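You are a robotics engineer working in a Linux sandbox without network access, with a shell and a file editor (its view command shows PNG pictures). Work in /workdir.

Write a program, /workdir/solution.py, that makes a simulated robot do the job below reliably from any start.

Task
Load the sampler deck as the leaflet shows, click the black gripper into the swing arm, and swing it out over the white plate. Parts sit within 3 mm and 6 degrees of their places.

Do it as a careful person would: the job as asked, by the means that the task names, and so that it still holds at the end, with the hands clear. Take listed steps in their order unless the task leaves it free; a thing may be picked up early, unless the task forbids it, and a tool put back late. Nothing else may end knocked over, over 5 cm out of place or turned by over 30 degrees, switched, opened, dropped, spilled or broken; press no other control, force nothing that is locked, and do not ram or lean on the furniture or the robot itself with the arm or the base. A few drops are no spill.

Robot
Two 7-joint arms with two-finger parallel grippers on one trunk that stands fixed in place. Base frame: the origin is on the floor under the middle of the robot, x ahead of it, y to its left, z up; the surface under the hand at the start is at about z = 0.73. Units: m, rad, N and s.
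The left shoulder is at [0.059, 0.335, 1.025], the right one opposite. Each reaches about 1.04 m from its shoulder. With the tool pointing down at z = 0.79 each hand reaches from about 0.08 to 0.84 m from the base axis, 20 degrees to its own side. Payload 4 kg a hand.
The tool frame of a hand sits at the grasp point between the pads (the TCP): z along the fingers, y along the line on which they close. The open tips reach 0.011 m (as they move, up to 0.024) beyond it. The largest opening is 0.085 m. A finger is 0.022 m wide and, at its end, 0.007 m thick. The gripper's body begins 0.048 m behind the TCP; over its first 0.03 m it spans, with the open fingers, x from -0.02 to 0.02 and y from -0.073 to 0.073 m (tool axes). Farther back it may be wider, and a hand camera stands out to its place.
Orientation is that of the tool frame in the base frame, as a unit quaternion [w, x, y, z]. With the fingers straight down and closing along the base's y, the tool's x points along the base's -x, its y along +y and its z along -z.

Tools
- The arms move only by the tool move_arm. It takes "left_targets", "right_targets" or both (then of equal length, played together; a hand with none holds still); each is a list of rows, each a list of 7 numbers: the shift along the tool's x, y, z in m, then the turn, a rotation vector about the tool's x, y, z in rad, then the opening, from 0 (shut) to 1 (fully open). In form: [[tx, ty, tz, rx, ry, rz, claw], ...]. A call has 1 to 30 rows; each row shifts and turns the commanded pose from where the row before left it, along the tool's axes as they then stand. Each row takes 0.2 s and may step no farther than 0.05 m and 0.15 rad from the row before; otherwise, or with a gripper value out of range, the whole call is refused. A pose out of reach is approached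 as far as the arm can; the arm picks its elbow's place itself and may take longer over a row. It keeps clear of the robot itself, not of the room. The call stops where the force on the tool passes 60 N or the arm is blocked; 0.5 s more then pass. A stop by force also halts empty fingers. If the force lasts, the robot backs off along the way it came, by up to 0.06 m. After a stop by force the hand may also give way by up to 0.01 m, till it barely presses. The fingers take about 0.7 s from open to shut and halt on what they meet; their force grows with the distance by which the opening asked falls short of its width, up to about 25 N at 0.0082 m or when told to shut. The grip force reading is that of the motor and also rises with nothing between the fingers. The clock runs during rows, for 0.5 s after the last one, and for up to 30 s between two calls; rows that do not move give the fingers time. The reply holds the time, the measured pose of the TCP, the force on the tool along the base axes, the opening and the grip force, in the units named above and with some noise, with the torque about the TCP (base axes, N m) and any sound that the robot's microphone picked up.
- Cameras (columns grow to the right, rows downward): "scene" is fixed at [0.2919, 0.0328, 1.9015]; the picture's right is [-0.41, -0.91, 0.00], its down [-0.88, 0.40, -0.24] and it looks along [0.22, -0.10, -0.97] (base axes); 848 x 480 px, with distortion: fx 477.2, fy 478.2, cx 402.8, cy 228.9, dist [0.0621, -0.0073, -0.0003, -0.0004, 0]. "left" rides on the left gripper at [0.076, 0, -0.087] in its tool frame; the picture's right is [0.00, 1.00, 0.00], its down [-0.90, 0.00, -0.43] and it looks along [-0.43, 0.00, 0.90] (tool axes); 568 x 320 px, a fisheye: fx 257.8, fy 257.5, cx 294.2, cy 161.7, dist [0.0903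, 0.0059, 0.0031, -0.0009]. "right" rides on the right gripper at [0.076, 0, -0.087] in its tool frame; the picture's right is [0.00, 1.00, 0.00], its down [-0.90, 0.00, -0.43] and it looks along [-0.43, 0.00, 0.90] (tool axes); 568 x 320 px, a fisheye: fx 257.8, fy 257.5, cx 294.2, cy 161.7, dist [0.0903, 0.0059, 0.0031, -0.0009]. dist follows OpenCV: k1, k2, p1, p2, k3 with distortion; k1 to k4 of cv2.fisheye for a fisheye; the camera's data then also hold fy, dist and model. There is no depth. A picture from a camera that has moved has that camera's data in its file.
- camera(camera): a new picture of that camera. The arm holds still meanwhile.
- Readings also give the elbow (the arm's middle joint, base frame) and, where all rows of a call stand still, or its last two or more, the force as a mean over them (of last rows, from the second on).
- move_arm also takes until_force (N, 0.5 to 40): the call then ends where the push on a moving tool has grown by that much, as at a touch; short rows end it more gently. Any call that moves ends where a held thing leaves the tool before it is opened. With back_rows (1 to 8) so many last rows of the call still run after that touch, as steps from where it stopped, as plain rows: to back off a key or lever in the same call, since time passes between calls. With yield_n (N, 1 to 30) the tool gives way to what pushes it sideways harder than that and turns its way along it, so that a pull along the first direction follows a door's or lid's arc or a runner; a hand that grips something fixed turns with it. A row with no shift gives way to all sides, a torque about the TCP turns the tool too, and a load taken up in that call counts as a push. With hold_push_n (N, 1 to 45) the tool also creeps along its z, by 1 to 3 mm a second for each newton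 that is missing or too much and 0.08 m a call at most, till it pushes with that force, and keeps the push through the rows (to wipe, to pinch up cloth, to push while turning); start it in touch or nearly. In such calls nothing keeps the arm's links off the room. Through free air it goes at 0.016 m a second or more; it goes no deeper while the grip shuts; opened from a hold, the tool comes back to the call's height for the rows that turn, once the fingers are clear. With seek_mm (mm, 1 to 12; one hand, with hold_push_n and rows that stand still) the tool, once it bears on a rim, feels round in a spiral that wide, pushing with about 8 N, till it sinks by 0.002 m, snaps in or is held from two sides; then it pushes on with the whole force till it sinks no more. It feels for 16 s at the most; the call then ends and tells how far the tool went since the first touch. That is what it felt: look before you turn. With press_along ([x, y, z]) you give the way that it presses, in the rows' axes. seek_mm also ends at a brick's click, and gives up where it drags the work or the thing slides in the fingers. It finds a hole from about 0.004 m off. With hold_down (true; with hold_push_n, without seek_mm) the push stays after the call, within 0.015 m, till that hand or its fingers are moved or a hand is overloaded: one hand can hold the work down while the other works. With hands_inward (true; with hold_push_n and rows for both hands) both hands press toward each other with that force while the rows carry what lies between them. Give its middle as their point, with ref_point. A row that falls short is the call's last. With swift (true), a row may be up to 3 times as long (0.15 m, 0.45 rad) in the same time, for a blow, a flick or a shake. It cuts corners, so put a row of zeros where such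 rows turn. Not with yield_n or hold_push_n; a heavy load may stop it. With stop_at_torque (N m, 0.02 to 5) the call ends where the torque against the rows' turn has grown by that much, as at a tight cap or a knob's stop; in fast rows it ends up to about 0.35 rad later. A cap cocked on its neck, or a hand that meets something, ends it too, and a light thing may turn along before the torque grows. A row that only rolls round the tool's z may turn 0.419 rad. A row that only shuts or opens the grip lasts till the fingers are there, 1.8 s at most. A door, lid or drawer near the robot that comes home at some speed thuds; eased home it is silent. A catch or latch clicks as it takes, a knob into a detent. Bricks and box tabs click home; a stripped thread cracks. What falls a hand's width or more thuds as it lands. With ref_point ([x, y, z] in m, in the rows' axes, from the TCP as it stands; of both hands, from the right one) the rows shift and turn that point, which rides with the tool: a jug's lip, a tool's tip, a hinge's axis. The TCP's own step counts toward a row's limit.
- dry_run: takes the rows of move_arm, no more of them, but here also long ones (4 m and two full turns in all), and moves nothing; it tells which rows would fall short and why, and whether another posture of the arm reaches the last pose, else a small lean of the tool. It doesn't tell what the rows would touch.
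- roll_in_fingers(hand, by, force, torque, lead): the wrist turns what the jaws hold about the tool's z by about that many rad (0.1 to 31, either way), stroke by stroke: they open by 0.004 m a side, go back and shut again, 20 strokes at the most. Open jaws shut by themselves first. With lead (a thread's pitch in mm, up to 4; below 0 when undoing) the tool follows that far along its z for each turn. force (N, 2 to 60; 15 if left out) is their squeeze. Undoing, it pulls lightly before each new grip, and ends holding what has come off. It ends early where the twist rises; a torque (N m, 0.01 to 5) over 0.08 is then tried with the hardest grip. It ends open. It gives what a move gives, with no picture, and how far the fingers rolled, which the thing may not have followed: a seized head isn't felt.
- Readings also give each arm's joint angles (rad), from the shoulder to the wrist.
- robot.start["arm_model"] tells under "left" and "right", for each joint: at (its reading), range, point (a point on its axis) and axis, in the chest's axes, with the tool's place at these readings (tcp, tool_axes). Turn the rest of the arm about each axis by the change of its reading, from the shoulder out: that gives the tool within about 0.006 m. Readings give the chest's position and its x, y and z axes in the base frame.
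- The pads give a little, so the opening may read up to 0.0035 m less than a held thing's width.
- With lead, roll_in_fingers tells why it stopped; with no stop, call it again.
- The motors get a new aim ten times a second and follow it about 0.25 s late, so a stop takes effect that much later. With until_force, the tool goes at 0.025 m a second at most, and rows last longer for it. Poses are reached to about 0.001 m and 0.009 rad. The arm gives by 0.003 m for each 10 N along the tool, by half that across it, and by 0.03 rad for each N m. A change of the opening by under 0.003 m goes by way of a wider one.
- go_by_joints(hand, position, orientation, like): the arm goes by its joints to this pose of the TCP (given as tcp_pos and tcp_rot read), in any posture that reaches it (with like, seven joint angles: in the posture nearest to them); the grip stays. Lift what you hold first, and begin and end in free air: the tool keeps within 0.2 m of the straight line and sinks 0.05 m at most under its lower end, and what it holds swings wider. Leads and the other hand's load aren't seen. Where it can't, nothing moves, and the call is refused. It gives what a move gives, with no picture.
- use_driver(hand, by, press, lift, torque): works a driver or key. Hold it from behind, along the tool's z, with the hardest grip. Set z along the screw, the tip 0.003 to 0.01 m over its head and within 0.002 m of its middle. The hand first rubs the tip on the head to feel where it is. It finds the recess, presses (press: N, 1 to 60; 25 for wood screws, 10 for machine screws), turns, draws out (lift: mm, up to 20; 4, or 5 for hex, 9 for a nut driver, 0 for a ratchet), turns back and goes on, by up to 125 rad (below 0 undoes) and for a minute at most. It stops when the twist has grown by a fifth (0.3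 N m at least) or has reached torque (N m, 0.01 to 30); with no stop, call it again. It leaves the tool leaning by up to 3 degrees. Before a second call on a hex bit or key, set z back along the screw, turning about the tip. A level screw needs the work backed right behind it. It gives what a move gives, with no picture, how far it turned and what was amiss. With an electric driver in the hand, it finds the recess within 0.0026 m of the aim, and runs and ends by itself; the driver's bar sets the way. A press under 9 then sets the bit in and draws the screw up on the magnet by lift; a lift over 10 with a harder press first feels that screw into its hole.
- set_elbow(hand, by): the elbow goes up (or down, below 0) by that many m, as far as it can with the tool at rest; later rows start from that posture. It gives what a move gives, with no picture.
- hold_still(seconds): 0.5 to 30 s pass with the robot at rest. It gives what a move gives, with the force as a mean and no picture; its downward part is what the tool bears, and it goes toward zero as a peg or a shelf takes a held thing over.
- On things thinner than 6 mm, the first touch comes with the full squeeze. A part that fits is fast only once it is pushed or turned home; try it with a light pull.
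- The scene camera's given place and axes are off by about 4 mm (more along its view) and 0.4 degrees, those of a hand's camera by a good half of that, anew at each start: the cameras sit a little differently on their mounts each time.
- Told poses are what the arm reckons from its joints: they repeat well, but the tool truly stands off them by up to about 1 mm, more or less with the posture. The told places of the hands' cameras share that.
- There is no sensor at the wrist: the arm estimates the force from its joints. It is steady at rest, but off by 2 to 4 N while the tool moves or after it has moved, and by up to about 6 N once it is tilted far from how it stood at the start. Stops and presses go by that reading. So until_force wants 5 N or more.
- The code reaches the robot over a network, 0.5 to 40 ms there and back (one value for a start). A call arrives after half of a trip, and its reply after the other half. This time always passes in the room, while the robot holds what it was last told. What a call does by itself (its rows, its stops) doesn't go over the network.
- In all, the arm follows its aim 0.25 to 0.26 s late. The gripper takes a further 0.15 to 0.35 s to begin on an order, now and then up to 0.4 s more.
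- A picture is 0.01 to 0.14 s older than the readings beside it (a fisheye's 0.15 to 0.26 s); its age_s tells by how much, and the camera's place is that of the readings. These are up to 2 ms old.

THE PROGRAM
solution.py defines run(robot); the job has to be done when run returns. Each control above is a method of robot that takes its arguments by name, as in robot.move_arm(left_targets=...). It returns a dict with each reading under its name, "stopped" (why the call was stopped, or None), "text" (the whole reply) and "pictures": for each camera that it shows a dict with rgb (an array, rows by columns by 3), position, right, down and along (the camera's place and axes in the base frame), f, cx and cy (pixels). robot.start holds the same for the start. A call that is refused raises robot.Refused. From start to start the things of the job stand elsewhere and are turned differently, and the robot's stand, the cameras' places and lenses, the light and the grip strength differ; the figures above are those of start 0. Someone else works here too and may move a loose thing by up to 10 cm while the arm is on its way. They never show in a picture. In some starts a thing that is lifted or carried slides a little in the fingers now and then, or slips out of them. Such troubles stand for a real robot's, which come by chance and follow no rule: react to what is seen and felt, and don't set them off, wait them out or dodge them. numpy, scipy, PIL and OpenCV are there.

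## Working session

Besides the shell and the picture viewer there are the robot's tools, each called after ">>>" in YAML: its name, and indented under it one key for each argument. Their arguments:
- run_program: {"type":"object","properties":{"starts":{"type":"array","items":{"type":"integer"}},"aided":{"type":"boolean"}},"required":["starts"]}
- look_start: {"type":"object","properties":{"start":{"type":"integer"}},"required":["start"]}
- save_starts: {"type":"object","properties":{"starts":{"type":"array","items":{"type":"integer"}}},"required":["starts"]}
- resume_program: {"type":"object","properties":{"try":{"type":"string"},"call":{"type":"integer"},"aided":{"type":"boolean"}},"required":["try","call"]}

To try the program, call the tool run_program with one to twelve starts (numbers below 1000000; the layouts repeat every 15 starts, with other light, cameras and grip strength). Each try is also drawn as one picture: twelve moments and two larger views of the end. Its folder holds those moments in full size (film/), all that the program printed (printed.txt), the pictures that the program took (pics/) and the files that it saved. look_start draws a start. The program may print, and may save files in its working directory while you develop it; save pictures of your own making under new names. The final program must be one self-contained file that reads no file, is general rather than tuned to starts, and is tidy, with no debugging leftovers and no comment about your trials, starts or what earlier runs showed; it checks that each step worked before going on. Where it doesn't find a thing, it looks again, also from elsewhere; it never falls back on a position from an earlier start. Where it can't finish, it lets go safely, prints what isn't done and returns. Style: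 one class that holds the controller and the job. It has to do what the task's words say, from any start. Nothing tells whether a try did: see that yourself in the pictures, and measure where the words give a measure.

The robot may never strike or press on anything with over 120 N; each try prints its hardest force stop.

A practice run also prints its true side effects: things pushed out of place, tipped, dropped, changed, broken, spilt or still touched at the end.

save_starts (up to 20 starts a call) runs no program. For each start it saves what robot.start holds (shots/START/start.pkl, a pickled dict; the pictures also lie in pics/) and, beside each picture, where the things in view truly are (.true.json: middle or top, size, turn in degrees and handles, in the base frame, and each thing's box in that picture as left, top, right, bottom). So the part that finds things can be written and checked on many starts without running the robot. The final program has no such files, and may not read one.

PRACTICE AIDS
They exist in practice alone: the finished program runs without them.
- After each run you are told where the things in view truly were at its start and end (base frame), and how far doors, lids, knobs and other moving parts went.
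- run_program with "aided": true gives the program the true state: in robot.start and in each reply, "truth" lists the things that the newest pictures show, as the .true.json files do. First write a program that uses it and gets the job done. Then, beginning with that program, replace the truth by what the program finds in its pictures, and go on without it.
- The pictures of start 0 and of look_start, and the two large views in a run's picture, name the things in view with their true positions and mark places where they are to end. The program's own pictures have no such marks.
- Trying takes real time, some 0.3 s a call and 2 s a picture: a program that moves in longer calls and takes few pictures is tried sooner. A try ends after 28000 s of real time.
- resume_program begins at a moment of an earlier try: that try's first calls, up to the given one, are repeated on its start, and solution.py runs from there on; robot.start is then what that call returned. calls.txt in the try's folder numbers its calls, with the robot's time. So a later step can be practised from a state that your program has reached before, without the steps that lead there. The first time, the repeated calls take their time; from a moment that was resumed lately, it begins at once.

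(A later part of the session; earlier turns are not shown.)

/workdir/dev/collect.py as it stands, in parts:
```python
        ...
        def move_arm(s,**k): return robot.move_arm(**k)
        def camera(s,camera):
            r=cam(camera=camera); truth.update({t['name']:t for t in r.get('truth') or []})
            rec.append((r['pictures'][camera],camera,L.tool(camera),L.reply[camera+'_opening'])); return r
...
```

```bash
cd /workdir && cat src/55_job.py
```

```text
    # ------------------------------------------------------------ handling a part

    def reach_for(self, name, plan):
        """Goes to a part, looks at it once more from close by and sets the fingers to it."""
        part, hand, pose = PARTS[name], plan.hand, self.poses[name]
        self.park(OTHER[hand])
        self.opening[hand] = plan.take.opening
        self.travel(hand, hand_station(hand, backed(pose @ plan.take.turn @ plan.hold)))
        view = self.look(hand)
        fit = fit_close(view, part, pose, self.solids(name, "deck"))
        self.log("take", name, fit, pose)
        if fit.merit < (FAINT if self.doubts[name] or not stands(pose) else FOUND):
            self.doubts[name] += 1
            raise self.Setback("it is not where it was")
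        if self.notice_strays(view):
            raise self.Setback("other things are not where they were")
        self.poses[name] = fit.pose
        tool = fit.pose @ plan.take.turn @ plan.hold
        self.move({hand: [self.station_for(hand, backed(tool, 0.055))]}, step=0.01)
        if not self.press(hand, self.station_for(hand, tool), 0.005):
            raise self.Setback("the fingers met something")

    def coax(self, name, plan):
        """Draws a part over the table or, if the plan has no pull, swivels it by shutting the fingers."""
        hand = plan.hand
        self.reach_for(name, plan)
        if plan.pull:
            backward = (self.poses[name] @ plan.take.turn)[:3, 1]
            self.press(hand, shifted(self.station[hand], -plan.pull * backward), 0.005)
            self.move({hand: [shifted(self.station[hand], 0.01 * backward)]}, step=0.005)
        else:
            self.set_fingers(hand, 0)
        self.log("grip", name)
        self.let_go(hand, plan.take.opening)

    def take(self, name, plan):
        """Grips a part, sees how it sits in the fingers and lifts it."""
        self.reach_for(name, plan)
        part, hand, pose = PARTS[name], plan.hand, self.poses[name]
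        self.set_fingers(hand, 0)
        self.log("grip", name)
        if abs(self.reply[hand + "_opening"] - plan.grip.width + 0.0005) > 0.0035:
            raise self.Setback("the grip has the wrong width")
        view = self.look(hand)
        fit = fit_gripped(view, part, plan.grip, plan.hold, pose @ plan.take.turn)
        self.log("held", name, fit, view.tool @ inverse(plan.hold), view.tool)
        if fit.merit < FAINT / 2:
            raise self.Setback("it is not in the fingers as it should be")
        self.load = Record(name=name, part=part, hand=hand, grip=plan.grip, hold=fit.hold, first_hold=fit.hold,
                           merit=fit.merit, may_turn=not part.round)
        self.clicked = self.clicked and part.base != "swing arm"
        del self.poses[name]
        self.lift(HOVER + (part.depth if pose[2, 3] > TABLE + 0.005 else 0.007))

    def lift(self, height):
        hand = self.load.hand
        self.move({hand: [shifted(self.station[hand], (0, 0, height))]}, step=0.012)
        self.check_grip()

    def gripping(self):
        return self.load and self.reply[self.load.hand + "_opening"] > self.load.grip.width - 0.005

    def check_grip(self):
        if not self.gripping():
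            raise self.Setback("it slipped out of the fingers")

    def look_at_load(self):
        """Sees how the load sits in the fingers and the tool stands to the deck; returns the correction of poses."""
        load = self.load
        self.check_grip()
        view = self.look(load.hand)
        fit = follow_held(view, load)
        self.log("held", load.name, fit, view.tool @ inverse(load.hold), view.tool)
        if fit.merit < 0.35 * load.merit:
            raise self.Setback("it is not seen in the fingers")
        load.hold = fit.hold
        return self.register(view, placed_solids(load.part.model, fit.pose))

    def way_to_leave(self, poses):
        """The best way to leave the load, as it now sits in the fingers, at one of the poses, if there is any."""
        load = self.load
        return best_end(load.part, poses, load.hold, load.grip.width, self.obstacles(), [load.hand]).get(load.hand)

    def carry(self, goal, leave):
        """Brings the load over a goal and lines it up; returns the station that seats it and the way to leave it."""
        load, hand = self.load, self.load.hand
        up = (0, 0, load.part.depth + HOVER)
        tool = goal @ leave.turn @ load.hold
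        for _ in range(5):
            hover = hand_station(hand, moved(tool, up))
            way = hover - self.station[hand]
            if np.linalg.norm(way) > 0.3 or np.linalg.norm(way[:2]) > 0.02:
                self.travel(hand, hover)
            else:
                self.move({hand: [hover]}, SETTLE, 0.01)
            planned = load.hold
            correction = self.look_at_load()
            slid = pose_distance(planned, load.hold) > 0.006
            if slid and crowding([goal @ leave.turn @ load.hold], leave.opening, self.obstacles()) == np.inf:
                leave = self.way_to_leave([goal])
                if not leave:
                    raise self.Setback("it has turned too far in the fingers")
            tool = inverse(correction) @ goal @ leave.turn @ load.hold
            change = hand_station(hand, moved(tool, up)) - self.station[hand]
            self.log("align", load.name, change, correction, Record(tool=self.tool(hand)))
            if np.linalg.norm(change[:2]) < 0.004 and change[2] < HOVER - 0.004 and np.linalg.norm(change[3:]) < 0.03:
                return self.station_for(hand, tool), leave
        raise self.Setback("it does not stay still in the fingers")

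    def lower(self, station, goal):
        """Lowers the load to its seat; tells whether it went in rather than stopping on a rim."""
        load, hand = self.load, self.load.hand
        sunk = np.clip((load.hold - load.first_hold)[2, 3], 0, 0.01)
        self.move({hand: [shifted(station, (0, 0, load.part.depth + 0.005))]}, 2, 0.01)
        self.press(hand, shifted(station, (0, 0, -0.001 - sunk)), 0.002)
        self.log("seat", load.name, self.station[hand] - station)
        if self.station[hand][2] - station[2] < load.part.slack and load.part.base != "swing arm":
            return True
        self.move({hand: []}, still=SETTLE)
        pose = self.look_at_load() @ self.tool(hand) @ inverse(load.hold)
        excess = (apply(pose, load.part.points) - apply(goal, load.part.points))[:, 2].max()
        self.log("note", "above seat", excess)
        return excess < load.part.slack

    def click_in(self):
        """Presses the gripper's peg home with the finger tips till the catch is heard; returns the hand that did."""
        plan = plan_press(self.poses["black gripper"], self.solids("black gripper"), self.failures)
        if not plan:
            raise self.Setback("it can't be pressed")
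        hand = plan.hand
        self.park(OTHER[hand])
        self.set_fingers(hand, 0)
        self.travel(hand, hand_station(hand, backed(plan.tool, 0.05)))
        tool = inverse(self.register(self.look(hand), self.solids("deck", "swing arm", *self.seated))) @ plan.tool
        self.move({hand: [self.station_for(hand, moved(tool, (0, 0, 0.008)))]}, step=0.01)
        deepest = self.station_for(hand, moved(tool, (0, 0, -0.012)))
        for force in (15, 15, 22):
            if not self.clicked:
                self.move({hand: [deepest]}, step=0.002, until_force=force)
                self.log("grip", "click")
        self.draw_back(hand)
        return hand

    def put(self, goal, leave, final):
        """Carries the load to a goal and leaves it there; after a jam it tries again a little to the side."""
        load = self.load
        for go in range(len(NUDGES) if final else 2):
            station, leave = self.carry(goal, leave)
            nudge = 0.0012 * level_axes(self.tool(load.hand)[:3, 1])[:, :2] @ NUDGES[self.jams % len(NUDGES)]
            if self.lower(shifted(station, nudge), goal @ leave.turn):
                self.poses[load.name] = goal
                self.let_go(load.hand, leave.opening)
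                return
            self.jams += final
            self.lift(max(station[2] + load.part.depth + HOVER - self.station[load.hand][2], 0))
            if final and go > 0 and pose_distance(load.hold, load.first_hold) > 0.004:
                break
        raise self.Setback("it jams")

    def put_aside(self):
        """Stands the load on a free spot of the table; failing that, lowers it where it is till it touches."""
        load, hand = self.load, self.load.hand
        leave = self.way_to_leave(free_spots(load.part, self.poses["deck"], self.solids(), yaws=range(0, 360, 45)))
        with suppress(self.Setback):
            if leave:
                self.lift(load.part.depth)
                load.may_turn = True
                self.put(leave.pose, leave, False)
        if self.gripping():
            self.press(hand, np.r_[self.station[hand][:2], TABLE + 0.026, self.station[hand][3:]], 0.003)

    def withdraw(self, hand):
        """Leaves a hand empty and clear of the work after a setback; returns where it was."""
        if self.gripping():
            self.put_aside()
        last = self.station[hand][:3]
        self.let_go(hand, self.opening[hand] or min(max(self.reply[hand + "_opening"] + 0.012, 0.03), OPEN))
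        return last

    def in_place(self, name, views):
        """Tells whether the pictures show a part on its place."""
        part, goal = PARTS[name], self.goal(name)
        others = self.solids(name, "deck", "plate cover")
        fit = fit_resting(views, part, goal, others, 0.02)
        self.log("inspect", name, fit, goal)
        if fit.merit < FAINT or misplacement(part, fit.pose, goal) > SEATED:
            return False
        freedom = (0.001, 0.001, 0, 0, 0, 0.01 * (not part.round))
        self.poses[name] = fit_pose(views, part.model, goal, freedom, (3, 1.5), others).pose
        return True

    def transfer(self, name, plan):
        """Carries out a plan for a part; tells whether the part is then seen on its place."""
        self.take(name, plan)
        self.put(plan.leave.pose, plan.leave, plan.final)
        if not plan.final:
            return False
        hand = plan.hand if self.is_fast(name) else self.click_in()
        view = self.look(hand)
        self.register(view, placed_solids(PARTS[name].model, self.goal(name)))
        if not self.in_place(name, [view]):
            raise self.Setback("it is not seen on its place")
        self.notice_strays(view)
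        return True

    def is_fast(self, name):
        """Tells whether a part that was just put on its place needs no click or has made it."""
        return PARTS[name].base != "swing arm" or self.clicked

    def plan_for(self, name, aside=False):
        """The next step of a part on its way to its place or, if it is to go aside, to a free spot."""
        part, start, deck, solids = PARTS[name], self.poses[name], self.poses["deck"], self.solids(name)
        if not stands(start):
            return plan_raising(part, start, deck, solids, self.failures)
        if aside:
            spots = free_spots(part, deck, self.solids())
            return best_transfer(part, start, spots, solids + [TABLE_TOP], self.failures)
        plan = plan_transfer(part, start, self.goal(name), deck, solids, self.failures)
        for planner in (plan_swivel, plan_drawing):
            if part.long and not plan.hand:
                plan = planner(part, start, solids, self.failures)
        return plan

    def carry_out(self, name, plan):
        """Tries a plan; if it fails, stands a part up or coaxes it, finds that anew. Tells if it is on its place."""
        start = self.poses[name]
        last = start[:3, 3]
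        try:
            if not plan.hand:
                raise self.Setback("it can't be gripped")
            self.log("plan", name, plan)
            if plan.leave:
                placed = self.transfer(name, plan)
                if stands(start) or not stands(plan.leave.pose):
                    return placed
            else:
                self.coax(name, plan)
        except self.Setback as setback:
            print(f"Setback with the {name}: {setback}.")
            self.log("note", name, "SETBACK", setback)
            self.failures.append(plan)
            if plan.hand:
                last = self.withdraw(plan.hand)
        self.find_again(name, self.poses[name][:3, 3] if name in self.poses else last)
        return self.is_on_place(name)

    def is_on_place(self, name):
        """Tells whether a part was found on its place; if so, it is from now on taken to face as that does."""
        if misplacement(PARTS[name], self.poses[name], self.goal(name)) > SEATED:
            return False
        self.poses[name] = facing(PARTS[name], self.poses[name], self.goal(name))
        return True

    def make_room(self, name):
        """Moves a neighbour of a part out of the way, a loose one if possible; tells whether there was one."""
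        outline = apply(self.poses[name], PARTS[name].points)
        staying = [name, *(PARTS[other].base for other in (name, *self.seated))]
        near = {other: gaps(outline, placed_solids(PARTS[other].model, self.poses[other]), 0.07).min()
                + 0.04 * (other in self.seated) for other in PARTS if other not in staying}
        for other in sorted(near, key=near.get):
            plan = near[other] < 0.07 and self.plan_for(other, aside=True)
            if plan and plan.hand:
                self.unseat([other])
                self.carry_out(other, plan)
                return True
        return False

    def unseat(self, names):
        self.seated = [name for name in self.seated if name not in names]

    def bring(self, name):
        """One go at bringing a part to its place, or to a spot on the way; tells whether it is fast on its place."""
        while self.strays:
            self.find_again(self.strays[0], self.poses[self.strays[0]][:3, 3])
        if self.is_on_place(name) and self.is_fast(name):
            return True
        plan = self.plan_for(name)
        hemmed_in = 0 if plan.hand else sum(not failure.hand for failure in self.failures)
        if hemmed_in and self.make_room(name):
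            return False
        if hemmed_in > 2:
            raise self.Unfinished(f"no grip was found for the {name}")
        return self.carry_out(name, plan) and self.is_fast(name)

    def install(self, name):
        """Brings a part to its place, in as many goes as that takes."""
        self.failures, self.jams = [], 0
        if not any(self.bring(name) for _ in range(GOES)):
            raise self.Unfinished(f"the {name} would not go to its place")
        self.seated.append(name)

    # ------------------------------------------------------------ the steps

    def misplaced_parts(self):
        """Looks the deck over; returns the seated parts that are not on their places."""
        views = self.look_around(self.on_deck((-0.01, -0.02, 0.04)))
        self.find_swing_arm(views)
        for view in views:
            self.register(view)
        good = [name for name in self.seated if self.in_place(name, views)]
        good += [PARTS[name].base for name in good]
        return [name for name in self.seated if name not in good]

    def install_all(self, names):
        """Brings the named parts to their places in order, looks them over and puts right what has moved."""
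        for _ in range(2 * len(names)):
            waiting = [name for name in names if name not in self.seated]
            if not waiting:
                waiting = self.misplaced_parts()
                self.unseat(waiting)
                self.strays += waiting
            if not waiting:
                return
            self.install(waiting[0])
        raise self.Unfinished("the parts would not stay on their places")

    def swing_left(self):
        """The angle by which the swing arm has yet to turn to stand over the plate."""
        return wrap(heading(self.poses["deck"]) + np.pi - heading(self.poses["swing arm"]))

    def swing(self):
        """Takes the swing arm by its beam and leads it round to its stop; returns the plan by which it went."""
        arm, angle = self.poses["swing arm"], self.swing_left()
        carried = scene([(MODELS[name], self.poses[name]) for name in ("swing arm", "black gripper")]).solids
        plan = plan_swing(arm, angle - 0.015, self.solids("swing arm", "black gripper"), carried, self.failures)
        if plan.cost == np.inf:
            raise self.Unfinished("the swing arm can't be gripped")
        hand = plan.hand
        self.log("note", "swing", plan.cost, hand)
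        try:
            self.park(OTHER[hand])
            self.opening[hand] = BEAM_OPENING
            self.travel(hand, within_reach(hand, hand_station(hand, backed(plan.poses[0]))))
            back = inverse(self.register(self.look(hand)))
            stations = [hand_station(hand, back @ pose) for pose in plan.poses]
            if not self.press(hand, stations[0], 0.005):
                raise self.Setback("the fingers met something")
            self.set_fingers(hand, 0)
            self.log("grip", "swing")
            if abs(self.reply[hand + "_opening"] - BEAM_GRIPS[0].width) >= 0.004:
                raise self.Setback("the grip has the wrong width")
            self.move({hand: stations[1:]}, 2, until_force=25)
            self.log("grip", "swing")
            self.poses["swing arm"] = self.tool(hand) @ inverse(back @ plan.poses[0]) @ arm
            self.poses["black gripper"] = self.goal("black gripper")
        except self.Setback as setback:
            print(f"Setback with the swing arm: {setback}.")
            self.log("note", "swing", "SETBACK", setback)
        self.let_go(hand, BEAM_OPENING)
        return plan

    def swing_out(self):
        """Swings the arm over the plate and looks everything over."""
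        self.failures = []
        for _ in range(3):
            plan = self.swing()
            misplaced = self.misplaced_parts()
            self.log("note", "swing left", np.degrees(self.swing_left()))
            if misplaced:
                self.unseat(misplaced)
                raise self.Unfinished("parts have left their places")
            if abs(self.swing_left()) < AT_STOP:
                return
            self.failures.append(plan)
        raise self.Unfinished("the swing arm would not go over the plate")

    def finish(self):
        """Lets go of what is still held and takes both hands clear."""
        with suppress(self.Setback, self.robot.Refused):
            if self.load:
                self.withdraw(self.load.hand)
        with suppress(self.robot.Refused):
            if "deck" in self.poses:
                self.park_both()

    def run(self):
        """Does the job step by step, or tells what is left undone."""
        try:
            self.find_all()
            self.install_all([name for name in PARTS if name != "black gripper"])
            self.install_all(list(PARTS))
            self.swing_out()
            print("The deck is loaded and the gripper is swung out over the plate.")
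        except (self.Unfinished, self.Setback, self.robot.Refused) as trouble:
            left = [name for name in PARTS if name not in self.seated]
            if "swing arm" not in self.poses or abs(self.swing_left()) >= AT_STOP:
                left.append("swinging the arm out")
            print(f"Stopped: {trouble}. Not done: {', '.join(left)}.")
        finally:
            self.finish()

    def log(self, *a):
        pass


def run(robot):
    DeckLoader(robot).run()
```

```bash
cd /workdir && ls runs | tail -12 && cat dev/slant.py && cat dev/hooks.py | head -120
```

```text
046_start24
046_start8
047_start23
047_start28
047_start39
048_start10
048_start4
048_start9
049_start19
049_start38
049_start43
049_start54


def _shove(d,name,far):
    part=PARTS[name]; solids=d.solids(name); opts=[]
    for hand in SIDE:
        sh=np.array([0.059,0.335*SIDE[hand],TABLE])
        for az in np.radians(np.arange(-24,16,1.5))*SIDE[hand]:
            at=lambda r:frame(sh,(0,0,az))@flat(r,0,0,np.pi/2)
            room=min(room_round(part,at(r),solids,0.06) for r in (0.62,0.65,0.68,0.72,0.75,far))
            if room>0.02 and abs((inverse(d.poses['deck'])@at(far))[1,3])<0.46: opts.append((room,hand,az,at(0.68)))
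    for room,hand,az,goal in sorted(opts,key=lambda o:-o[0])[:6]:
        plan=best_transfer(part,d.poses[name],[goal],solids+[TABLE_TOP],[])
        if plan.hand: break
    else: d.say('no spot for',name); return False
    d.carry_out(name,plan)
    if np.linalg.norm((d.poses[name]-goal)[:3,3])>0.01: return False
    sh=np.array([0.059,0.335*SIDE[hand],TABLE]); lean=0.6; w=part.grips[0].width
    def st(r,z):
        s=np.r_[apply(frame(sh,(0,0,az)),(r,0,z)),np.pi*SIDE[hand]+az,lean*np.cos(az),lean*np.sin(az)]
        s[:3]=apply(station_pose(s),(0,0,-tip_reach(0.03))); return s
    d.park(OTHER[hand]); d.set_fingers(hand,0.03)
    d.travel(hand,st(0.68-w/2-0.025,0.07)); d.move({hand:[st(0.68-w/2-0.025,0.011)]},step=0.01)
    d.move({hand:[st(far-w/2-0.008,0.011)]},step=0.005); d.draw_back(hand)
    d.find_again(name,apply(frame(sh,(0,0,az)),(far,0,0)))
    d.say('###### shoved',name,'r %.3f'%np.linalg.norm(d.poses[name][:2,3]-sh[:2]),'crosswise by %.0f'%np.degrees(wrap(heading(d.poses[name])-az-np.pi/2,np.pi)))
    return True
def run(robot):
    d=Dev(robot)
    try:
        d.find_all()
        k=int(abs(d.poses['waste cup'][0,3])*1000)
        d.install('waste cup'); d.install('dye vial')
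        for name,far in (('assay plate',0.80),('tip rack',0.785)):
            d.failures=[]
            _shove(d,name,far)
            d.install(name)
        d.finish()
    except Exception: print(traceback.format_exc()[-400:]); d.say(traceback.format_exc()[-900:])


import pickle, time, traceback
def _mm(x): return np.round(np.asarray(x)*1000,1).tolist()
def _diff(a,b,axes=None):
    R=np.eye(3) if axes is None else axes[:3,:3]; o=b[:3,3] if axes is None else axes[:3,3]; d=a@inverse(b)
    return f"{_mm(R.T@(apply(d,o)-o))} {np.round(np.degrees(R.T@Rotation.from_matrix(d[:3,:3]).as_rotvec()),1).tolist()}"
_TN=lambda n:{'black gripper':'plate gripper'}.get(n,n.replace(' tube',' cryo tube'))
class Dev(DeckLoader):
    def __init__(s,robot):
        s.f=open('log.txt','w'); s.j=open('joints.txt','w'); s.n=0; s.hand='left'; s.truth={}; s.fresh={}; s.calls=0; s.extra=None
        class R:
            start=robot.start; Refused=robot.Refused
            def __getattr__(_,k):
                def call(**kw):
                    r=getattr(robot,k)(**kw); s.calls+=1
                    if r.get('truth') is not None and k=='camera':
                        s.fresh={t['name']:t for t in r['truth']}; s.truth.update(s.fresh)
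                    if r.get('stopped') and 'as much as was asked' not in r['stopped']: s.say('    STOP',r['stopped'][:200])
                    if r.get('heard'): s.say('    HEARD',r['heard'])
                    odd=[x[:230] for x in r['text'].split('\n') if any(w in x.lower() for w in('sound','reach','sank','heard'))]
                    if odd and k!='dry_run': s.say('   ',k,odd)
                    if 'left_joint angles' in r: print(s.calls,k,*(x for h in SIDE for x in (r[h+'_tcp_pos'],r[h+'_joint angles'],r[h+'_elbow'])),file=s.j,flush=True)
                    return r
                return call
        super().__init__(R())
    def say(s,*a): print(f"[{s.calls} {s.reply['time_s']:.0f}s]",*a,file=s.f,flush=True)
    def look(s,hand):
        v=super().look(hand); s.n+=1; s.hand=hand
        pickle.dump(dict(view={k:x for k,x in vars(v).items() if k!='image'},poses=s.poses,seated=s.seated,truth=s.truth,fresh=s.fresh,extra=s.extra),open(f'v{s.n:03}.pkl','wb')); return v
    def true(s,name,pose,axes=None):
        t=s.fresh.get(_TN(name))
        if not t: return ''
        c=PARTS[name].model.corners; c=apply(pose,(c.min(0)+c.max(0))/2); R=np.eye(3) if axes is None else axes[:3,:3]
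        return f"TRUE-est {np.round((t['centre']-c)@R*1000).astype(int).tolist()} tilt {t['tilt']}"
    def log(s,kind,name,*a):
        h=s.hand; r=s.reply; F=f"F{r[h+'_wrist_force']} op{r[h+'_opening']} g{r[h+'_grip_force']}"
        if kind=='plan' and not a[0].leave:
            p=a[0]; s.extra=(name,vars(p.grip),p.hold); s.say('===== DRAW %.3f'%p.pull if p.pull else '===== SWIVEL',name,'along %.3f'%p.grip.aim[0,3],p.hand,'w',p.grip.width,'cost %.1f'%p.cost,_mm(p.take.opening))
        elif kind=='plan':
            p=a[0]; s.extra=(name,vars(p.grip),p.hold); s.say('=====',name,p.hand,'w',p.grip.width,'turn',round(np.degrees(heading(p.grip.aim))),'final' if p.final else 'RELAY','lean %.0f cost %.1f'%(np.degrees(np.arccos(np.clip(-p.hold[2,2],-1,1)))*np.sign(p.hold[2,0]),p.cost),_mm([p.take.opening,p.leave.opening]))
        elif kind in('take','held','inspect'): s.say(kind,name[:9] if kind=='inspect' else '',f'v{s.n}',_diff(a[0].pose,*a[1:]),'agr %.2f m %.2f n%d'%(a[0].agreement,getattr(a[0],'merit',-1),a[0].count),s.true(name,a[0].pose,*a[2:]))
        elif kind=='astray': f=a[0]; s.say(kind,name,'m %.2f'%f.merit,_mm(f.pose[:3,3]),'up %.2f'%f.pose[2,2],s.true(name,f.pose))
        elif kind=='grip': s.say(kind,F)
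        elif kind=='align': s.say(kind,_mm(a[0]),'reg',_diff(a[1]@a[2].tool,a[2].tool))
        elif kind=='seat': s.say(kind,_mm(a[0]),F)
        else: s.say(kind,name,*a)
def run(robot):
    d=Dev(robot)
    try: d.run()
    except Exception: print(traceback.format_exc()[-400:]); d.say(traceback.format_exc()[-900:])
```

```bash
cd /workdir && cat src/40_plan.py
```

```text
# ---------------------------------------------------------------- planning

def hold_pose(grip, lean):
    """The tool's pose in a part's frame; a lean above 0 raises the camera's side."""
    to_tips = (grip.depth - 0.012 * abs(np.sin(lean))) / np.cos(lean)
    return grip.aim @ frame(rotation=(0, lean + np.pi, 0)) @ frame((0, 0, to_tips - tip_reach(grip.width)))


def toppled_grips(part, pose):
    """Grips for a part that doesn't stand: by its handles that lie about level and, if it only leans, as usual."""
    ground = apply(pose, part.model.corners)[:, 2].min()
    grips = list(part.grips) if is_leaning(pose) else []
    for place in part.handles:
        point, across = apply(pose, place.point), pose[:3, :3] @ place.axis
        room = point[2] - ground - 0.002 - abs(across[2]) * (place.width / 2 + 0.012)
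        if abs(across[2]) < 0.65 and room > 0.003:
            for side, depth, along in product((1, -1), {min(room, 0.016), min(room, 0.009)}, (0, 0.007, -0.007)):
                aim = inverse(pose) @ frame(point, level_axes(side * across)) @ flat(along, 0)
                grips.append(Record(width=place.width, aim=aim, depth=depth, leans=np.radians((*LEANS, -LEANS[-1])),
                                    cost=place.cost + (0.016 - depth) * 60 + 5 * bool(along)))
    return grips


def hand_station(hand, pose):
    """The station of a tool pose, with the yaw in the middle of this wrist's range."""
    station = pose_station(pose, 0)
    span = arm_span(hand, station)
    return pose_station(pose, SIDE[hand] * np.radians(163) + np.arctan2(span[1], span[0]))


def backed(pose, distance=STANDOFF):
    """A tool pose drawn back along the fingers."""
    return pose @ frame((0, 0, -distance))


def crowding(poses, opening, solids):
    """A cost for how near the hand comes to things at some poses; endless if it touches."""
    points = hand_points(round(opening, 3))
    nearest = gaps(np.concatenate([apply(pose, points) for pose in poses]), solids, 0.018)
    return np.inf if nearest.min() < 0.0015 else (((0.018 - nearest) / 0.014) ** 3).sum()


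def reach_cost(hand, poses):
    """A cost for the worst strain of an arm at some tool poses; endless if one is out of reach."""
    worst = 0.0
    for pose in poses:
        worst = max(worst, strain(hand, hand_station(hand, pose)))
        if worst > 1:
            return np.inf
    return worst ** 2


def handicap(failures, hand, hold):
    """A cost for using a hand, or its very hold, again after plans with it have failed."""
    return sum(1 + (pose_distance(hold, plan.hold) < 0.025) for plan in failures if plan.hand == hand)


def best_end(part, poses, hold, width, solids, hands):
    """For each of the hands that can, the best way to take or leave a part at one of the poses."""
    best = {hand: Record(cost=np.inf) for hand in hands}
    for pose in poses if hands else ():
        for turn in part.turns if abs(pose[2, 2]) > 0.9 or not part.round else [0]:
            tool = pose @ flat(0, 0, 0, turn) @ hold
            if tool[2, 2] > -0.35:
                continue
            raised = moved(tool, (0, 0, part.depth + HOVER))
            costs = {hand: reach_cost(hand, [tool, raised, backed(tool)]) for hand in hands}
            if not any(costs[hand] < best[hand].cost for hand in hands):
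                continue
            sweep, own = [tool, backed(tool, STANDOFF / 2), backed(tool)], placed_solids(part.model, pose)
            tight, opening = min((crowding(sweep + [raised], span, solids) + crowding(sweep, span, own), span)
                                 for span in np.minimum(width + np.array([0.016, 0.009, 0.006]), OPEN))
            for hand in hands:
                if costs[hand] + tight < best[hand].cost:
                    best[hand] = Record(cost=costs[hand] + tight, pose=pose, turn=flat(0, 0, 0, turn), opening=opening)
    return {hand: end for hand, end in best.items() if end.cost < np.inf}


def best_transfer(part, start, goals, solids, failures):
    """The best way for one hand to bring a part from its pose to one of the goals, if there is any."""
    options = [(grip.cost + 2 * lean ** 2 + 0.3 * max(-lean, 0), grip, lean)
               for grip in (part.grips if stands(start) else toppled_grips(part, start)) for lean in grip.leans]
    best = Record(cost=np.inf, hand=None, final=False)
    for extra, grip, lean in sorted(options, key=lambda option: option[0]):
        hold = hold_pose(grip, lean)
        if extra + 0.6 > best.cost:
            break
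        if all((goal @ flat(0, 0, 0, turn) @ hold)[2, 2] > -0.35 for goal in goals[:1] for turn in part.turns):
            continue
        takes = best_end(part, [start], hold, grip.width, solids, SIDE)
        for hand, leave in best_end(part, goals, hold, grip.width, solids, takes).items():
            cost = takes[hand].cost + leave.cost + extra + handicap(failures, hand, hold)
            if cost < best.cost:
                best = Record(hand=hand, grip=grip, hold=hold, take=takes[hand], leave=leave, cost=cost, final=False)
    return best


def room_round(part, pose, solids, limit):
    """How much room there is round a part at a pose, up to a limit."""
    return gaps(apply(pose, part.points[::2]) + (0, 0, 0.005), solids, limit).min()


def free_spots(part, deck, solids, rest=np.eye(4), yaws=(0, 45, -45)):
    """Poses for a part on open parts of the table, where both hands or one can work at ease; the best come first."""
    spots = [deck @ flat(x, y) for x in np.arange(-0.26, 0.11, 0.03) for y in np.arange(-0.39, 0.40, 0.03)]
    rated = [(room_round(part, spot @ rest, solids, 0.07), spot) for spot in spots]
    chosen = []
    for gap, spot in sorted(rated, key=lambda pair: np.hypot(pair[1][0, 3] - 0.5, pair[1][1, 3] / 2) - 5 * pair[0]):
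        if gap > 0.015 and all(np.linalg.norm((spot - other)[:3, 3]) > 0.1 for other in chosen):
            chosen.append(spot)
    yaws = [0] if part.round and stands(rest) else np.radians(yaws)
    poses = [spot @ flat(0, 0, 0, yaw) @ rest for spot in chosen[:5] for yaw in yaws]
    return [pose for pose in poses if room_round(part, pose, solids, 0.02) > 0.01]


def plan_transfer(part, start, goal, deck, solids, failures):
    """A transfer straight to the goal or, where that is awkward, to a free spot from which it goes better."""
    room = solids + [TABLE_TOP]
    best = best_transfer(part, start, [goal], room, failures)
    best.final = True
    for spot in free_spots(part, deck, solids) if best.cost > AWKWARD else ():
        if not best.final and np.linalg.norm((spot - best.leave.pose)[:3, 3]) > 0.01:
            break
        first = best_transfer(part, start, [spot], room, failures)
        if first.cost + 1 < best.cost:
            first.cost += 1 + max(best_transfer(part, spot, [goal], room, failures).cost - 4, 0)
            best = min(best, first, key=lambda plan: plan.cost)
    return best


def deep_grips(part):
    """The grips that hold a part as its best one does, in its middle or toward an end."""
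    return [grip for grip in part.grips if (grip.width, grip.depth) == (part.grips[0].width, part.grips[0].depth)]


def plan_swivel(part, start, solids, failures):
    """A grip that comes aslant at a part that can't be gripped squarely; it turns to the fingers as they shut."""
    width, end = part.grips[0].width, part.model.corners[:, 0].max()
    for slant in np.radians(SLANTS):
        span = (width + FINGER * np.sin(slant)) / np.cos(slant)
        grips = [grip for grip in deep_grips(part) if abs(grip.aim[0, 3]) + span / 2 * np.sin(slant) < end + 0.004]
        plans = []
        for grip, side, lean in product(grips, (1, -1), np.radians(LEANS)) if span < OPEN - 0.006 else ():
            swivel = grip.aim @ flat(0, 0, 0, side * slant) @ inverse(grip.aim)
            hold = swivel @ hold_pose(grip, lean)
            for hand, take in best_end(part, [start], hold, span, solids + [TABLE_TOP], SIDE).items():
                if room_round(part, start @ take.turn @ swivel, solids, 0.01) > 0.003:
                    cost = take.cost + grip.cost + 2 * lean ** 2 + handicap(failures, hand, hold)
                    plans.append(Record(hand=hand, grip=grip, hold=hold, take=take, leave=None, pull=0, cost=cost))
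        if plans:
            return min(plans, key=lambda plan: plan.cost)
    return Record(hand=None)


def remoteness(pose):
    """How far a thing is from the nearer shoulder, seen from above."""
    return np.hypot(pose[0, 3] - SHOULDER[0], abs(pose[1, 3]) - SHOULDER[1])


def plan_drawing(part, start, solids, failures):
    """Fingers set behind a part that is too far off to be gripped, and a pull that draws it nearer and round."""
    plans = []
    for grip, side, lean in product(deep_grips(part), (1, -1), np.radians(LEANS[3::2])):
        back = grip.aim @ flat(0, grip.width / 2)
        hook = Record(width=0, depth=grip.depth, aim=back @ flat(0, 0.032, 0, side * np.pi / 2))
        hold = hold_pose(hook, -side * lean)
        takes = best_end(part, [start], hold, 0, solids + [TABLE_TOP], SIDE) if remoteness(start) > 0.7 else {}
        for (hand, take), pull in product(takes.items(), PULLS):
            pose, ways = start @ take.turn, (pull / 2, pull)
            tools = [pose @ flat(0, -way) @ hold for way in ways]
            drawn = [pose @ back @ flat(0, -0.8 * way, 0, -180 * way * back[0, 3]) @ inverse(back) for way in ways]
            gain = remoteness(start) - remoteness(drawn[-1])
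            cost = (take.cost + crowding(tools, take.opening, solids) + reach_cost(hand, tools) + 2 * lean ** 2
                    - 100 * gain + handicap(failures, hand, hold))
            if gain > 0.01 and cost < np.inf and min(room_round(part, pose, solids, 0.01) for pose in drawn) > 0.004:
                plans.append(Record(hand=hand, grip=grip, hold=hold, take=take, leave=None, pull=pull, cost=cost))
    return min(plans, key=lambda plan: plan.cost, default=Record(hand=None))


def way_up(part, pose):
    """The shortest series of ways to rest that leads from a toppled part's pose to upright, one grip for each turn."""
    def one_grip(a, b):
        """Tells whether the hand can come from one direction that is steep enough in both poses."""
        ups = np.array([a[2, :3], b[2, :3]])
        pairs = [ups - np.outer(ups @ place.axis, place.axis) for place in part.handles]
        return any((pair @ unit(unit(pair).sum(0))).min() > 0.55 for pair in pairs)

    upright, *rests = resting_ways(part)
    if is_leaning(pose):
        return [upright, upright]
    own = max(rests, key=lambda rest: max((rest @ flat(0, 0, 0, turn))[2, :3] @ pose[2, :3] for turn in part.turns))
    ways = [[own, *between, upright] for count in range(3) for between in permutations(rests, count)]
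    return min((way for way in ways if all(map(one_grip, way, way[1:]))), default=[],
               key=lambda way: (len(way), max(-a[2, :3] @ b[2, :3] for a, b in zip(way, way[1:]))))


def plan_raising(part, start, deck, solids, failures):
    """A transfer that turns a toppled part toward upright or, failing that, lays it where that can be done."""
    room, way = solids + [TABLE_TOP], way_up(part, start)
    spots = [free_spots(part, deck, solids, rest, range(0, 360, 45)) for rest in way[:3]]
    for index in (1, 0) if way else ():
        plan = best_transfer(part, start, spots[index], room, failures)
        if plan.hand and stands(way[index]):
            return plan
        for pose in spots[index] if plan.hand else ():
            if best_transfer(part, pose, spots[index + 1][:16], room, failures).hand:
                plan = best_transfer(part, start, [pose], room, failures)
                if plan.hand:
                    return plan
    return Record(hand=None)


def plan_press(pose, solids, failures):
    """The best hand and tool pose for pressing on the gripper, with the finger tips' lowest edge over its peg."""
    options = []
    for turn in np.arange(4) * np.pi / 2:
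        for lean in np.radians(LEANS[:7]):
            hold = (flat(PEG[0], 0, PEG_ARM_TOP + 0.004, turn) @ frame(rotation=(0, lean + np.pi, 0))
                    @ frame((0.011 * np.sign(lean), 0, -tip_reach(0))))
            for hand, end in best_end(PARTS["black gripper"], [pose], hold, 0, solids, SIDE).items():
                cost = end.cost + 4 * lean ** 2 + handicap(failures, hand, hold)
                options.append(Record(hand=hand, tool=pose @ hold, cost=cost))
    return min(options, key=lambda option: option.cost, default=None)


def plan_swing(arm, angle, solids, carried, failures):
    """The best hand and its tool's poses for turning the swing arm by its beam through an angle."""
    options = []
    for grip in BEAM_GRIPS:
        for lean in grip.leans:
            hold = hold_pose(grip, lean)
            poses = [arm @ flat(0, 0, 0, turn) @ hold for turn in np.linspace(0, angle, 19)]
            ends = [backed(poses[0]), backed(poses[-1])]
            cost = (crowding(poses[::3] + ends, BEAM_OPENING, solids)
                    + crowding([poses[0], ends[0]], BEAM_OPENING, carried) + 2 * lean ** 2)
            for hand in SIDE:
                if abs(hand_station(hand, poses[-1])[3] - hand_station(hand, poses[0])[3]) < np.pi:
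                    options.append(Record(hand=hand, hold=hold, poses=poses,
                                          cost=cost + reach_cost(hand, poses) + handicap(failures, hand, hold)))
    return min(options, key=lambda option: option.cost)


def route(hand, start, goal, points, solids, laden):
    """Stations from start to goal that are safe for the points of the tool and its load; a load is kept low."""
    known = {}

    def gap_at(station):
        key = station.tobytes()
        if key not in known:
            reachable = strain(hand, station) <= max(1.1, strain(hand, start))
            gap = gaps(apply(station_pose(station), points), solids, CLEARANCE).min() if reachable else -2
            known[key] = gap - (gap < 0.0005)
        return known[key]

    def slack(stations, wanted, floor):
        """By how much a stretch keeps more distance than is wanted; it is followed only while that is over a floor."""
        track, least = interpolate(stations, 0.012, 0.09), np.inf
        for station in track[len(track) // 2::4] + track[::-1]:
            least = min(least, gap_at(station) - wanted + 0.002)
            if least <= floor:
                break
        return least

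    def way_out(station, aside, level):
        stations = [station] if aside is None else [station, within_reach(hand, shifted(station, (*aside, 0.008)))]
        return stations + [within_reach(hand, shifted(stations[-1], (0, 0, max(level - stations[-1][2], 0))))]

    def crossing(a, b, bow):
        side = np.cross(unit((b - a)[:3]), (0, 0, 1))
        return [a, shifted((a + b) / 2, bow * side), b]

    def cost(option):
        level, bow, pair = option
        detour = abs(bow) / 2 + sum(np.hypot(*aside) + 0.05 for aside in pair if aside)
        return detour + (2.6 * level if laden else abs(level - CRUISE))

    asides = [(size * np.cos(turn), size * np.sin(turn)) for size in (0.035, 0.08) for turn in np.arange(8) * np.pi / 4]
    asides += [(-0.14, 0), (-0.22, 0)]
    pairs = [*product([None, *asides], [None]), *product([None], asides), ((-0.08, 0),) * 2, ((-0.2, 0),) * 2]
    levels = min(start[2], goal[2]) + np.arange(0, 0.22, 0.025)
    best, best_slack = None, -0.5
    for level, bow, pair in sorted(product(levels, BOWS, pairs), key=cost):
        out, back = (way_out(end, aside, level) for end, aside in zip((start, goal), pair))
        across, margin = crossing(out[-1], back[-1], bow), np.inf
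        for stretch, wanted in ((out, gap_at(start)), (back, gap_at(goal)), (across, CLEARANCE)):
            if margin > best_slack:
                margin = min(margin, slack(stretch, wanted, best_slack))
        if margin > best_slack:
            best, best_slack = out[1:] + across[1:-1] + back[::-1], margin
        if best_slack >= 0:
            break
    return best
```

```bash
cd /workdir && grep -n "DRAW\|SWIVEL\|STOP\|SETBACK\|####" runs/049_start54/log.txt | cut -c1-260 | head -40; ls runs/049_start54 | head -20
```

```text
38:[79 161s] ###### shoved assay plate r 0.799 crosswise by 0
39:[79 161s] ===== DRAW 0.075 assay plate along 0.000 right w 0.054 cost -3.6 16.0
41:[84 172s] note assay plate SETBACK the fingers met something
43:[92 186s] ===== DRAW 0.075 assay plate along 0.000 right w 0.054 cost -1.6 16.0
45:[97 196s] note assay plate SETBACK the fingers met something
48:[124 230s] ===== DRAW 0.075 assay plate along 0.000 right w 0.054 cost 0.4 16.0
50:[130 250s] note assay plate SETBACK the fingers met something
53:[158 285s] ===== DRAW 0.075 assay plate along 0.000 right w 0.054 cost 2.4 16.0
55:[164 299s] note assay plate SETBACK the fingers met something
58:[191 332s] ===== DRAW 0.075 assay plate along 0.044 right w 0.054 cost 3.4 16.0
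60:[199 349s] note assay plate SETBACK the fingers met something
63:[226 381s] ===== DRAW 0.050 assay plate along 0.022 right w 0.054 cost 4.9 16.0
65:[232 402s] note assay plate SETBACK the fingers met something
68:[259 434s] ===== DRAW 0.075 assay plate along 0.000 right w 0.054 cost 6.4 16.0
70:[266 457s] note assay plate SETBACK the fingers met something
73:[293 489s] ===== DRAW 0.075 assay plate along 0.044 right w 0.054 cost 7.4 16.0
75:[300 504s] note assay plate SETBACK the fingers met something
78:[328 538s] ===== DRAW 0.050 assay plate along 0.022 right w 0.054 cost 8.9 16.0
80:[334 558s] note assay plate SETBACK the fingers met something
83:[361 591s] ===== DRAW 0.075 assay plate along 0.000 right w 0.054 cost 10.4 16.0
85:[368 605s] note assay plate SETBACK the fingers met something
88:[395 638s] ===== DRAW 0.075 assay plate along 0.044 right w 0.054 cost 11.4 16.0
90:[402 661s] note assay plate SETBACK the fingers met something
93:[430 696s] ===== DRAW 0.050 assay plate along 0.022 right w 0.054 cost 12.9 16.0
95:[436 718s] note assay plate SETBACK the fingers met something
calls.txt
film
film.png
joints.txt
log.txt
pics
printed.txt
solution.py
v001.pkl
v002.pkl
v003.pkl
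v004.pkl
v005.pkl
v006.pkl
v007.pkl
v008.pkl
v009.pkl
v010.pkl
v011.pkl
v012.pkl
```

```bash
cd /workdir && sed -n 78,86p runs/049_start54/joints.txt | cut -c1-330; sed -n 78,86p runs/049_start54/calls.txt | cut -c1-400; sed -n 38,44p runs/049_start54/log.txt | cut -c1-250
```

```text
129 move_arm [0.4088, 0.5597, 1.0] [0.045, 0.382, 0.881, 1.667, -0.305, 1.241, 0.904] [0.2208, 0.33, 1.4129] [0.8779, -0.2928, 0.8071] [-0.164, 1.192, -0.602, 0.89, 0.826, 0.695, -0.415] [0.443, -0.3999, 1.1839]
130 move_arm [0.4087, 0.5597, 1.0001] [0.045, 0.382, 0.881, 1.667, -0.305, 1.241, 0.904] [0.2208, 0.33, 1.4129] [0.8778, -0.2931, 0.8059] [-0.161, 1.194, -0.599, 0.887, 0.822, 0.696, -0.415] [0.444, -0.3989, 1.183]
131 move_arm [0.4088, 0.5597, 1.0001] [0.045, 0.382, 0.881, 1.667, -0.305, 1.241, 0.904] [0.2208, 0.33, 1.4129] [0.8775, -0.2928, 0.8057] [-0.166, 1.196, -0.606, 0.885, 0.819, 0.698, -0.403] [0.4441, -0.4011, 1.1821]
132 move_arm [0.4089, 0.5597, 1.0001] [0.045, 0.38, 0.881, 1.667, -0.305, 1.241, 0.904] [0.2211, 0.3299, 1.414] [0.8431, -0.2946, 0.8657] [-0.204, 1.044, -0.616, 1.03, 0.782, 0.728, -0.428] [0.4127, -0.4099, 1.2399]
133 set_elbow [0.4088, 0.5597, 1.0001] [0.045, 0.38, 0.881, 1.667, -0.305, 1.241, 0.904] [0.2211, 0.3299, 1.414] [0.8432, -0.2945, 0.8658] [-0.075, 0.981, -0.278, 1.035, 0.361, 0.641, -0.202] [0.4069, -0.3621, 1.2599]
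134 move_arm [0.4088, 0.5597, 1.0001] [0.045, 0.38, 0.881, 1.667, -0.305, 1.241, 0.904] [0.2211, 0.3299, 1.414] [0.8003, -0.2502, 0.9153] [0.035, 1.143, -0.468, 0.419, 0.466, 1.45, 0.918] [0.4419, -0.3229, 1.202]
136 move_arm [0.4089, 0.5597, 1.0001] [0.045, 0.38, 0.881, 1.667, -0.305, 1.241, 0.902] [0.2211, 0.3299, 1.414] [0.7502, -0.3019, 0.9133] [-0.023, 1.127, -0.34, 0.419, 0.304, 1.614, -0.117] [0.4389, -0.3441, 1.2068]
138 move_arm [0.4089, 0.5596, 1.0001] [0.045, 0.38, 0.881, 1.667, -0.305, 1.241, 0.902] [0.2211, 0.3299, 1.414] [0.806, -0.3408, 0.9151] [-0.065, 1.129, -0.255, 0.412, 0.236, 1.436, -1.175] [0.439, -0.36, 1.206]
140 move_arm [0.4088, 0.5597, 1.0001] [0.044, 0.38, 0.881, 1.667, -0.305, 1.241, 0.902] [0.2211, 0.3307, 1.414] [0.4118, -0.5615, 1.001] [-1.054, 0.384, -0.661, 1.62, 0.248, 1.22, 0.349] [0.1301, -0.4671, 1.416]
78 160.8 s move_arm
79 160.8 s camera
80 168.3 s move_arm
81 168.3 s camera
82 169.4 s move_arm
83 170.4 s move_arm
84 171.6 s move_arm
85 173.5 s move_arm
86 175.6 s move_arm
[79 161s] ###### shoved assay plate r 0.799 crosswise by 0
[79 161s] ===== DRAW 0.075 assay plate along 0.000 right w 0.054 cost -3.6 16.0
[81 168s] take  v31 [-0.3, -0.8, 0.0] [0.0, 0.0, -0.0] agr 0.80 m 0.80 n123 TRUE-est [0, 1, 1] tilt 0
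[84 172s] note assay plate SETBACK the fingers met something
[92 186s] astray assay plate m 0.77 [857.3, -292.7, 729.0] up 1.00 TRUE-est [0, 0, 1] tilt 0
[92 186s] ===== DRAW 0.075 assay plate along 0.000 right w 0.054 cost -1.6 16.0
[94 194s] take  v35 [-0.3, -0.6, 0.0] [0.0, 0.0, 0.1] agr 0.83 m 0.83 n132 TRUE-est [0, 0, 1] tilt 0
```

```bash
cd /workdir && cat > solution.py <<'EOF'
def run(robot):
    def show(tag, r):
        print(tag, r['right_tcp_pos'], r['right_wrist_force'], r['right_moment'], r['right_joint angles'], (r['stopped'] or '')[:140])
    show('start', robot.start)
    show('still', robot.hold_still(seconds=1))
    claw = 0.016 / 0.085
    for force in (8, 10, 12, 14):
        show('press%d' % force, robot.move_arm(right_targets=[[0, 0, 0.005, 0, 0, 0, claw]] * 2, until_force=force))
        show('still', robot.hold_still(seconds=1))
    robot.camera(camera='right')
    robot.camera(camera='scene')
EOF
```

```text
(no output)
```

>>> resume_program:
  try: "049_start54"
  call: 82
  aided: true

```text
start 54: the program ran to its end; ended at 182 s after 11 calls; force stops 0; side effects: none; picture: runs/050_start54/film.png
truly, at the start (base frame, m): tip rack middle [0.369, 0.121, 0.757], turned -71.0 degrees; tube block middle [0.616, 0.372, 0.745], turned 177.0 degrees; blue trough middle [0.448, 0.298, 0.751], turned 19.0 degrees; orange trough middle [0.786, 0.457, 0.751], turned 138.0 degrees; assay plate middle [0.583, -0.295, 0.739], turned -74.0 degrees; plate cover middle [0.647, -0.199, 0.741], turned -85.0 degrees; dye vial middle [0.366, -0.298, 0.761], turned 27.0 degrees; waste cup middle [0.824, -0.259, 0.757], turned -82.0 degrees; red cryo tube middle [0.696, 0.14, 0.762], turned 127.0 degrees; yellow cryo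 tube middle [0.528, 0.28, 0.762], turned 143.0 degrees; green cryo tube middle [0.859, 0.285, 0.762], turned 169.0 degrees; purple cryo tube middle [0.634, 0.233, 0.762], turned 41.0 degrees; plate gripper middle [0.38, -0.123, 0.782], turned -73.0 degrees; swing arm middle [0.655, -0.1, 0.849], turned to 0.0 degrees (shut 0.0, open 90.0); cryo tube stand middle [0.74, 0.325, 0.742], turned -90.0 degrees
truly, at the end (base frame, m): tip rack middle [0.369, 0.121, 0.757], turned -71.0 degrees; tube block middle [0.616, 0.372, 0.745], turned 177.0 degrees; blue trough middle [0.448, 0.298, 0.751], turned 19.0 degrees; orange trough middle [0.786, 0.457, 0.751], turned 138.0 degrees; assay plate middle [0.857, -0.293, 0.739], turned -177.0 degrees; plate cover middle [0.647, -0.199, 0.741], turned -85.0 degrees; dye vial middle [0.647, 0.08, 0.773], turned -48.0 degrees; waste cup middle [0.647, 0.165, 0.77], turned -112.0 degrees; red cryo tube middle [0.696, 0.14, 0.762], turned 127.0 degrees; yellow cryo tube middle [0.528, 0.28, 0.762], turned 143.0 degrees; green cryo tube middle [0.859, 0.285, 0.762], turned 169.0 degrees; purple cryo tube middle [0.634, 0.233, 0.762], turned 41.0 degrees; plate gripper middle [0.38, -0.123, 0.782], turned -73.0 degrees; green fitting middle [0.398, 0.63, 0.736], turned 0.0 degrees; blue fitting middle [0.361, 0.618, 0.736], turned 0.0 degrees; yellow fitting middle [0.324, 0.63, 0.736], turned 0.0 degrees
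truly, parts that move: swing arm turns from 0 (shut) to 90 (open) degrees: 0 at the start, 0 to 0 on the way, 0 at the end
start [0.8768, -0.2929, 0.8072] [0.2, 0.9, 0.8] [-0.02, 0.17, -0.03] [-0.042, 1.131, -0.229, 0.894, 0.312, 0.613, -0.154] 
still [0.8772, -0.2929, 0.8071] [0.7, 0.8, 0.9] [0.0, 0.28, -0.02] [-0.042, 1.133, -0.229, 0.892, 0.312, 0.614, -0.154] 
press8 [0.8778, -0.2924, 0.8067] [0.2, 1.1, 2.5] [-0.03, 0.4, -0.07] [-0.042, 1.131, -0.225, 0.897, 0.312, 0.602, -0.155] stopped in row 2 (right hand): the force on the tool changed by as much as was asked; the commanded pose now lies on the row's line, as far 
still [0.8776, -0.2924, 0.8063] [-1.6, 1.7, 2.5] [-0.1, 0.16, -0.08] [-0.042, 1.133, -0.227, 0.895, 0.312, 0.604, -0.155] 
press10 [0.8794, -0.2931, 0.805] [0.4, 0.4, 0.0] [0.05, 0.32, -0.09] [-0.037, 1.129, -0.215, 0.911, 0.316, 0.578, -0.168] stopped in row 2 (right hand): the force on the tool changed by as much as was asked; the commanded pose now lies on the row's line, as far 
still [0.8782, -0.2924, 0.8049] [-0.2, 1.3, 0.7] [-0.03, 0.19, -0.13] [-0.038, 1.133, -0.22, 0.901, 0.312, 0.593, -0.162] 
press12 [0.8808, -0.2919, 0.804] [-0.7, 1.8, -0.1] [-0.14, 0.18, -0.17] [-0.037, 1.127, -0.209, 0.929, 0.314, 0.546, -0.176] stopped in row 2 (right hand): the force on the tool changed by as much as was asked; the commanded pose now lies on the row's line, as far 
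still [0.8809, -0.2922, 0.8036] [-1.1, 0.6, -0.2] [0.05, 0.14, -0.11] [-0.038, 1.129, -0.211, 0.925, 0.314, 0.552, -0.175] 
press14 [0.8861, -0.2921, 0.8024] [-1.4, 1.2, 0.7] [-0.08, 0.11, -0.08] [-0.03, 1.124, -0.188, 0.965, 0.323, 0.469, -0.199] stopped in row 2 (right hand): the force on the tool changed by as much as was asked; the commanded pose now lies on the row's line, as far 
still [0.8859, -0.2922, 0.8019] [-1.4, 0.9, 0.6] [-0.07, 0.0, -0.07] [-0.031, 1.124, -0.19, 0.965, 0.323, 0.471, -0.197]
```

```bash
cd /workdir && cp dev/final_041.py solution.py && ls runs/050_start54 runs/050_start54/pics runs/050_start54/film | tail -40
```

```text
runs/050_start54:
calls.txt
film
film.png
pics
printed.txt
solution.py

runs/050_start54/film:
00_0s.png
01_17s.png
02_30s.png
03_59s.png
04_76s.png
05_90s.png
06_106s.png
07_119s.png
08_135s.png
09_157s.png
10_177s.png
11_182s.png

runs/050_start54/pics:
113_right.json
113_right.png
114_scene.json
114_scene.png
```

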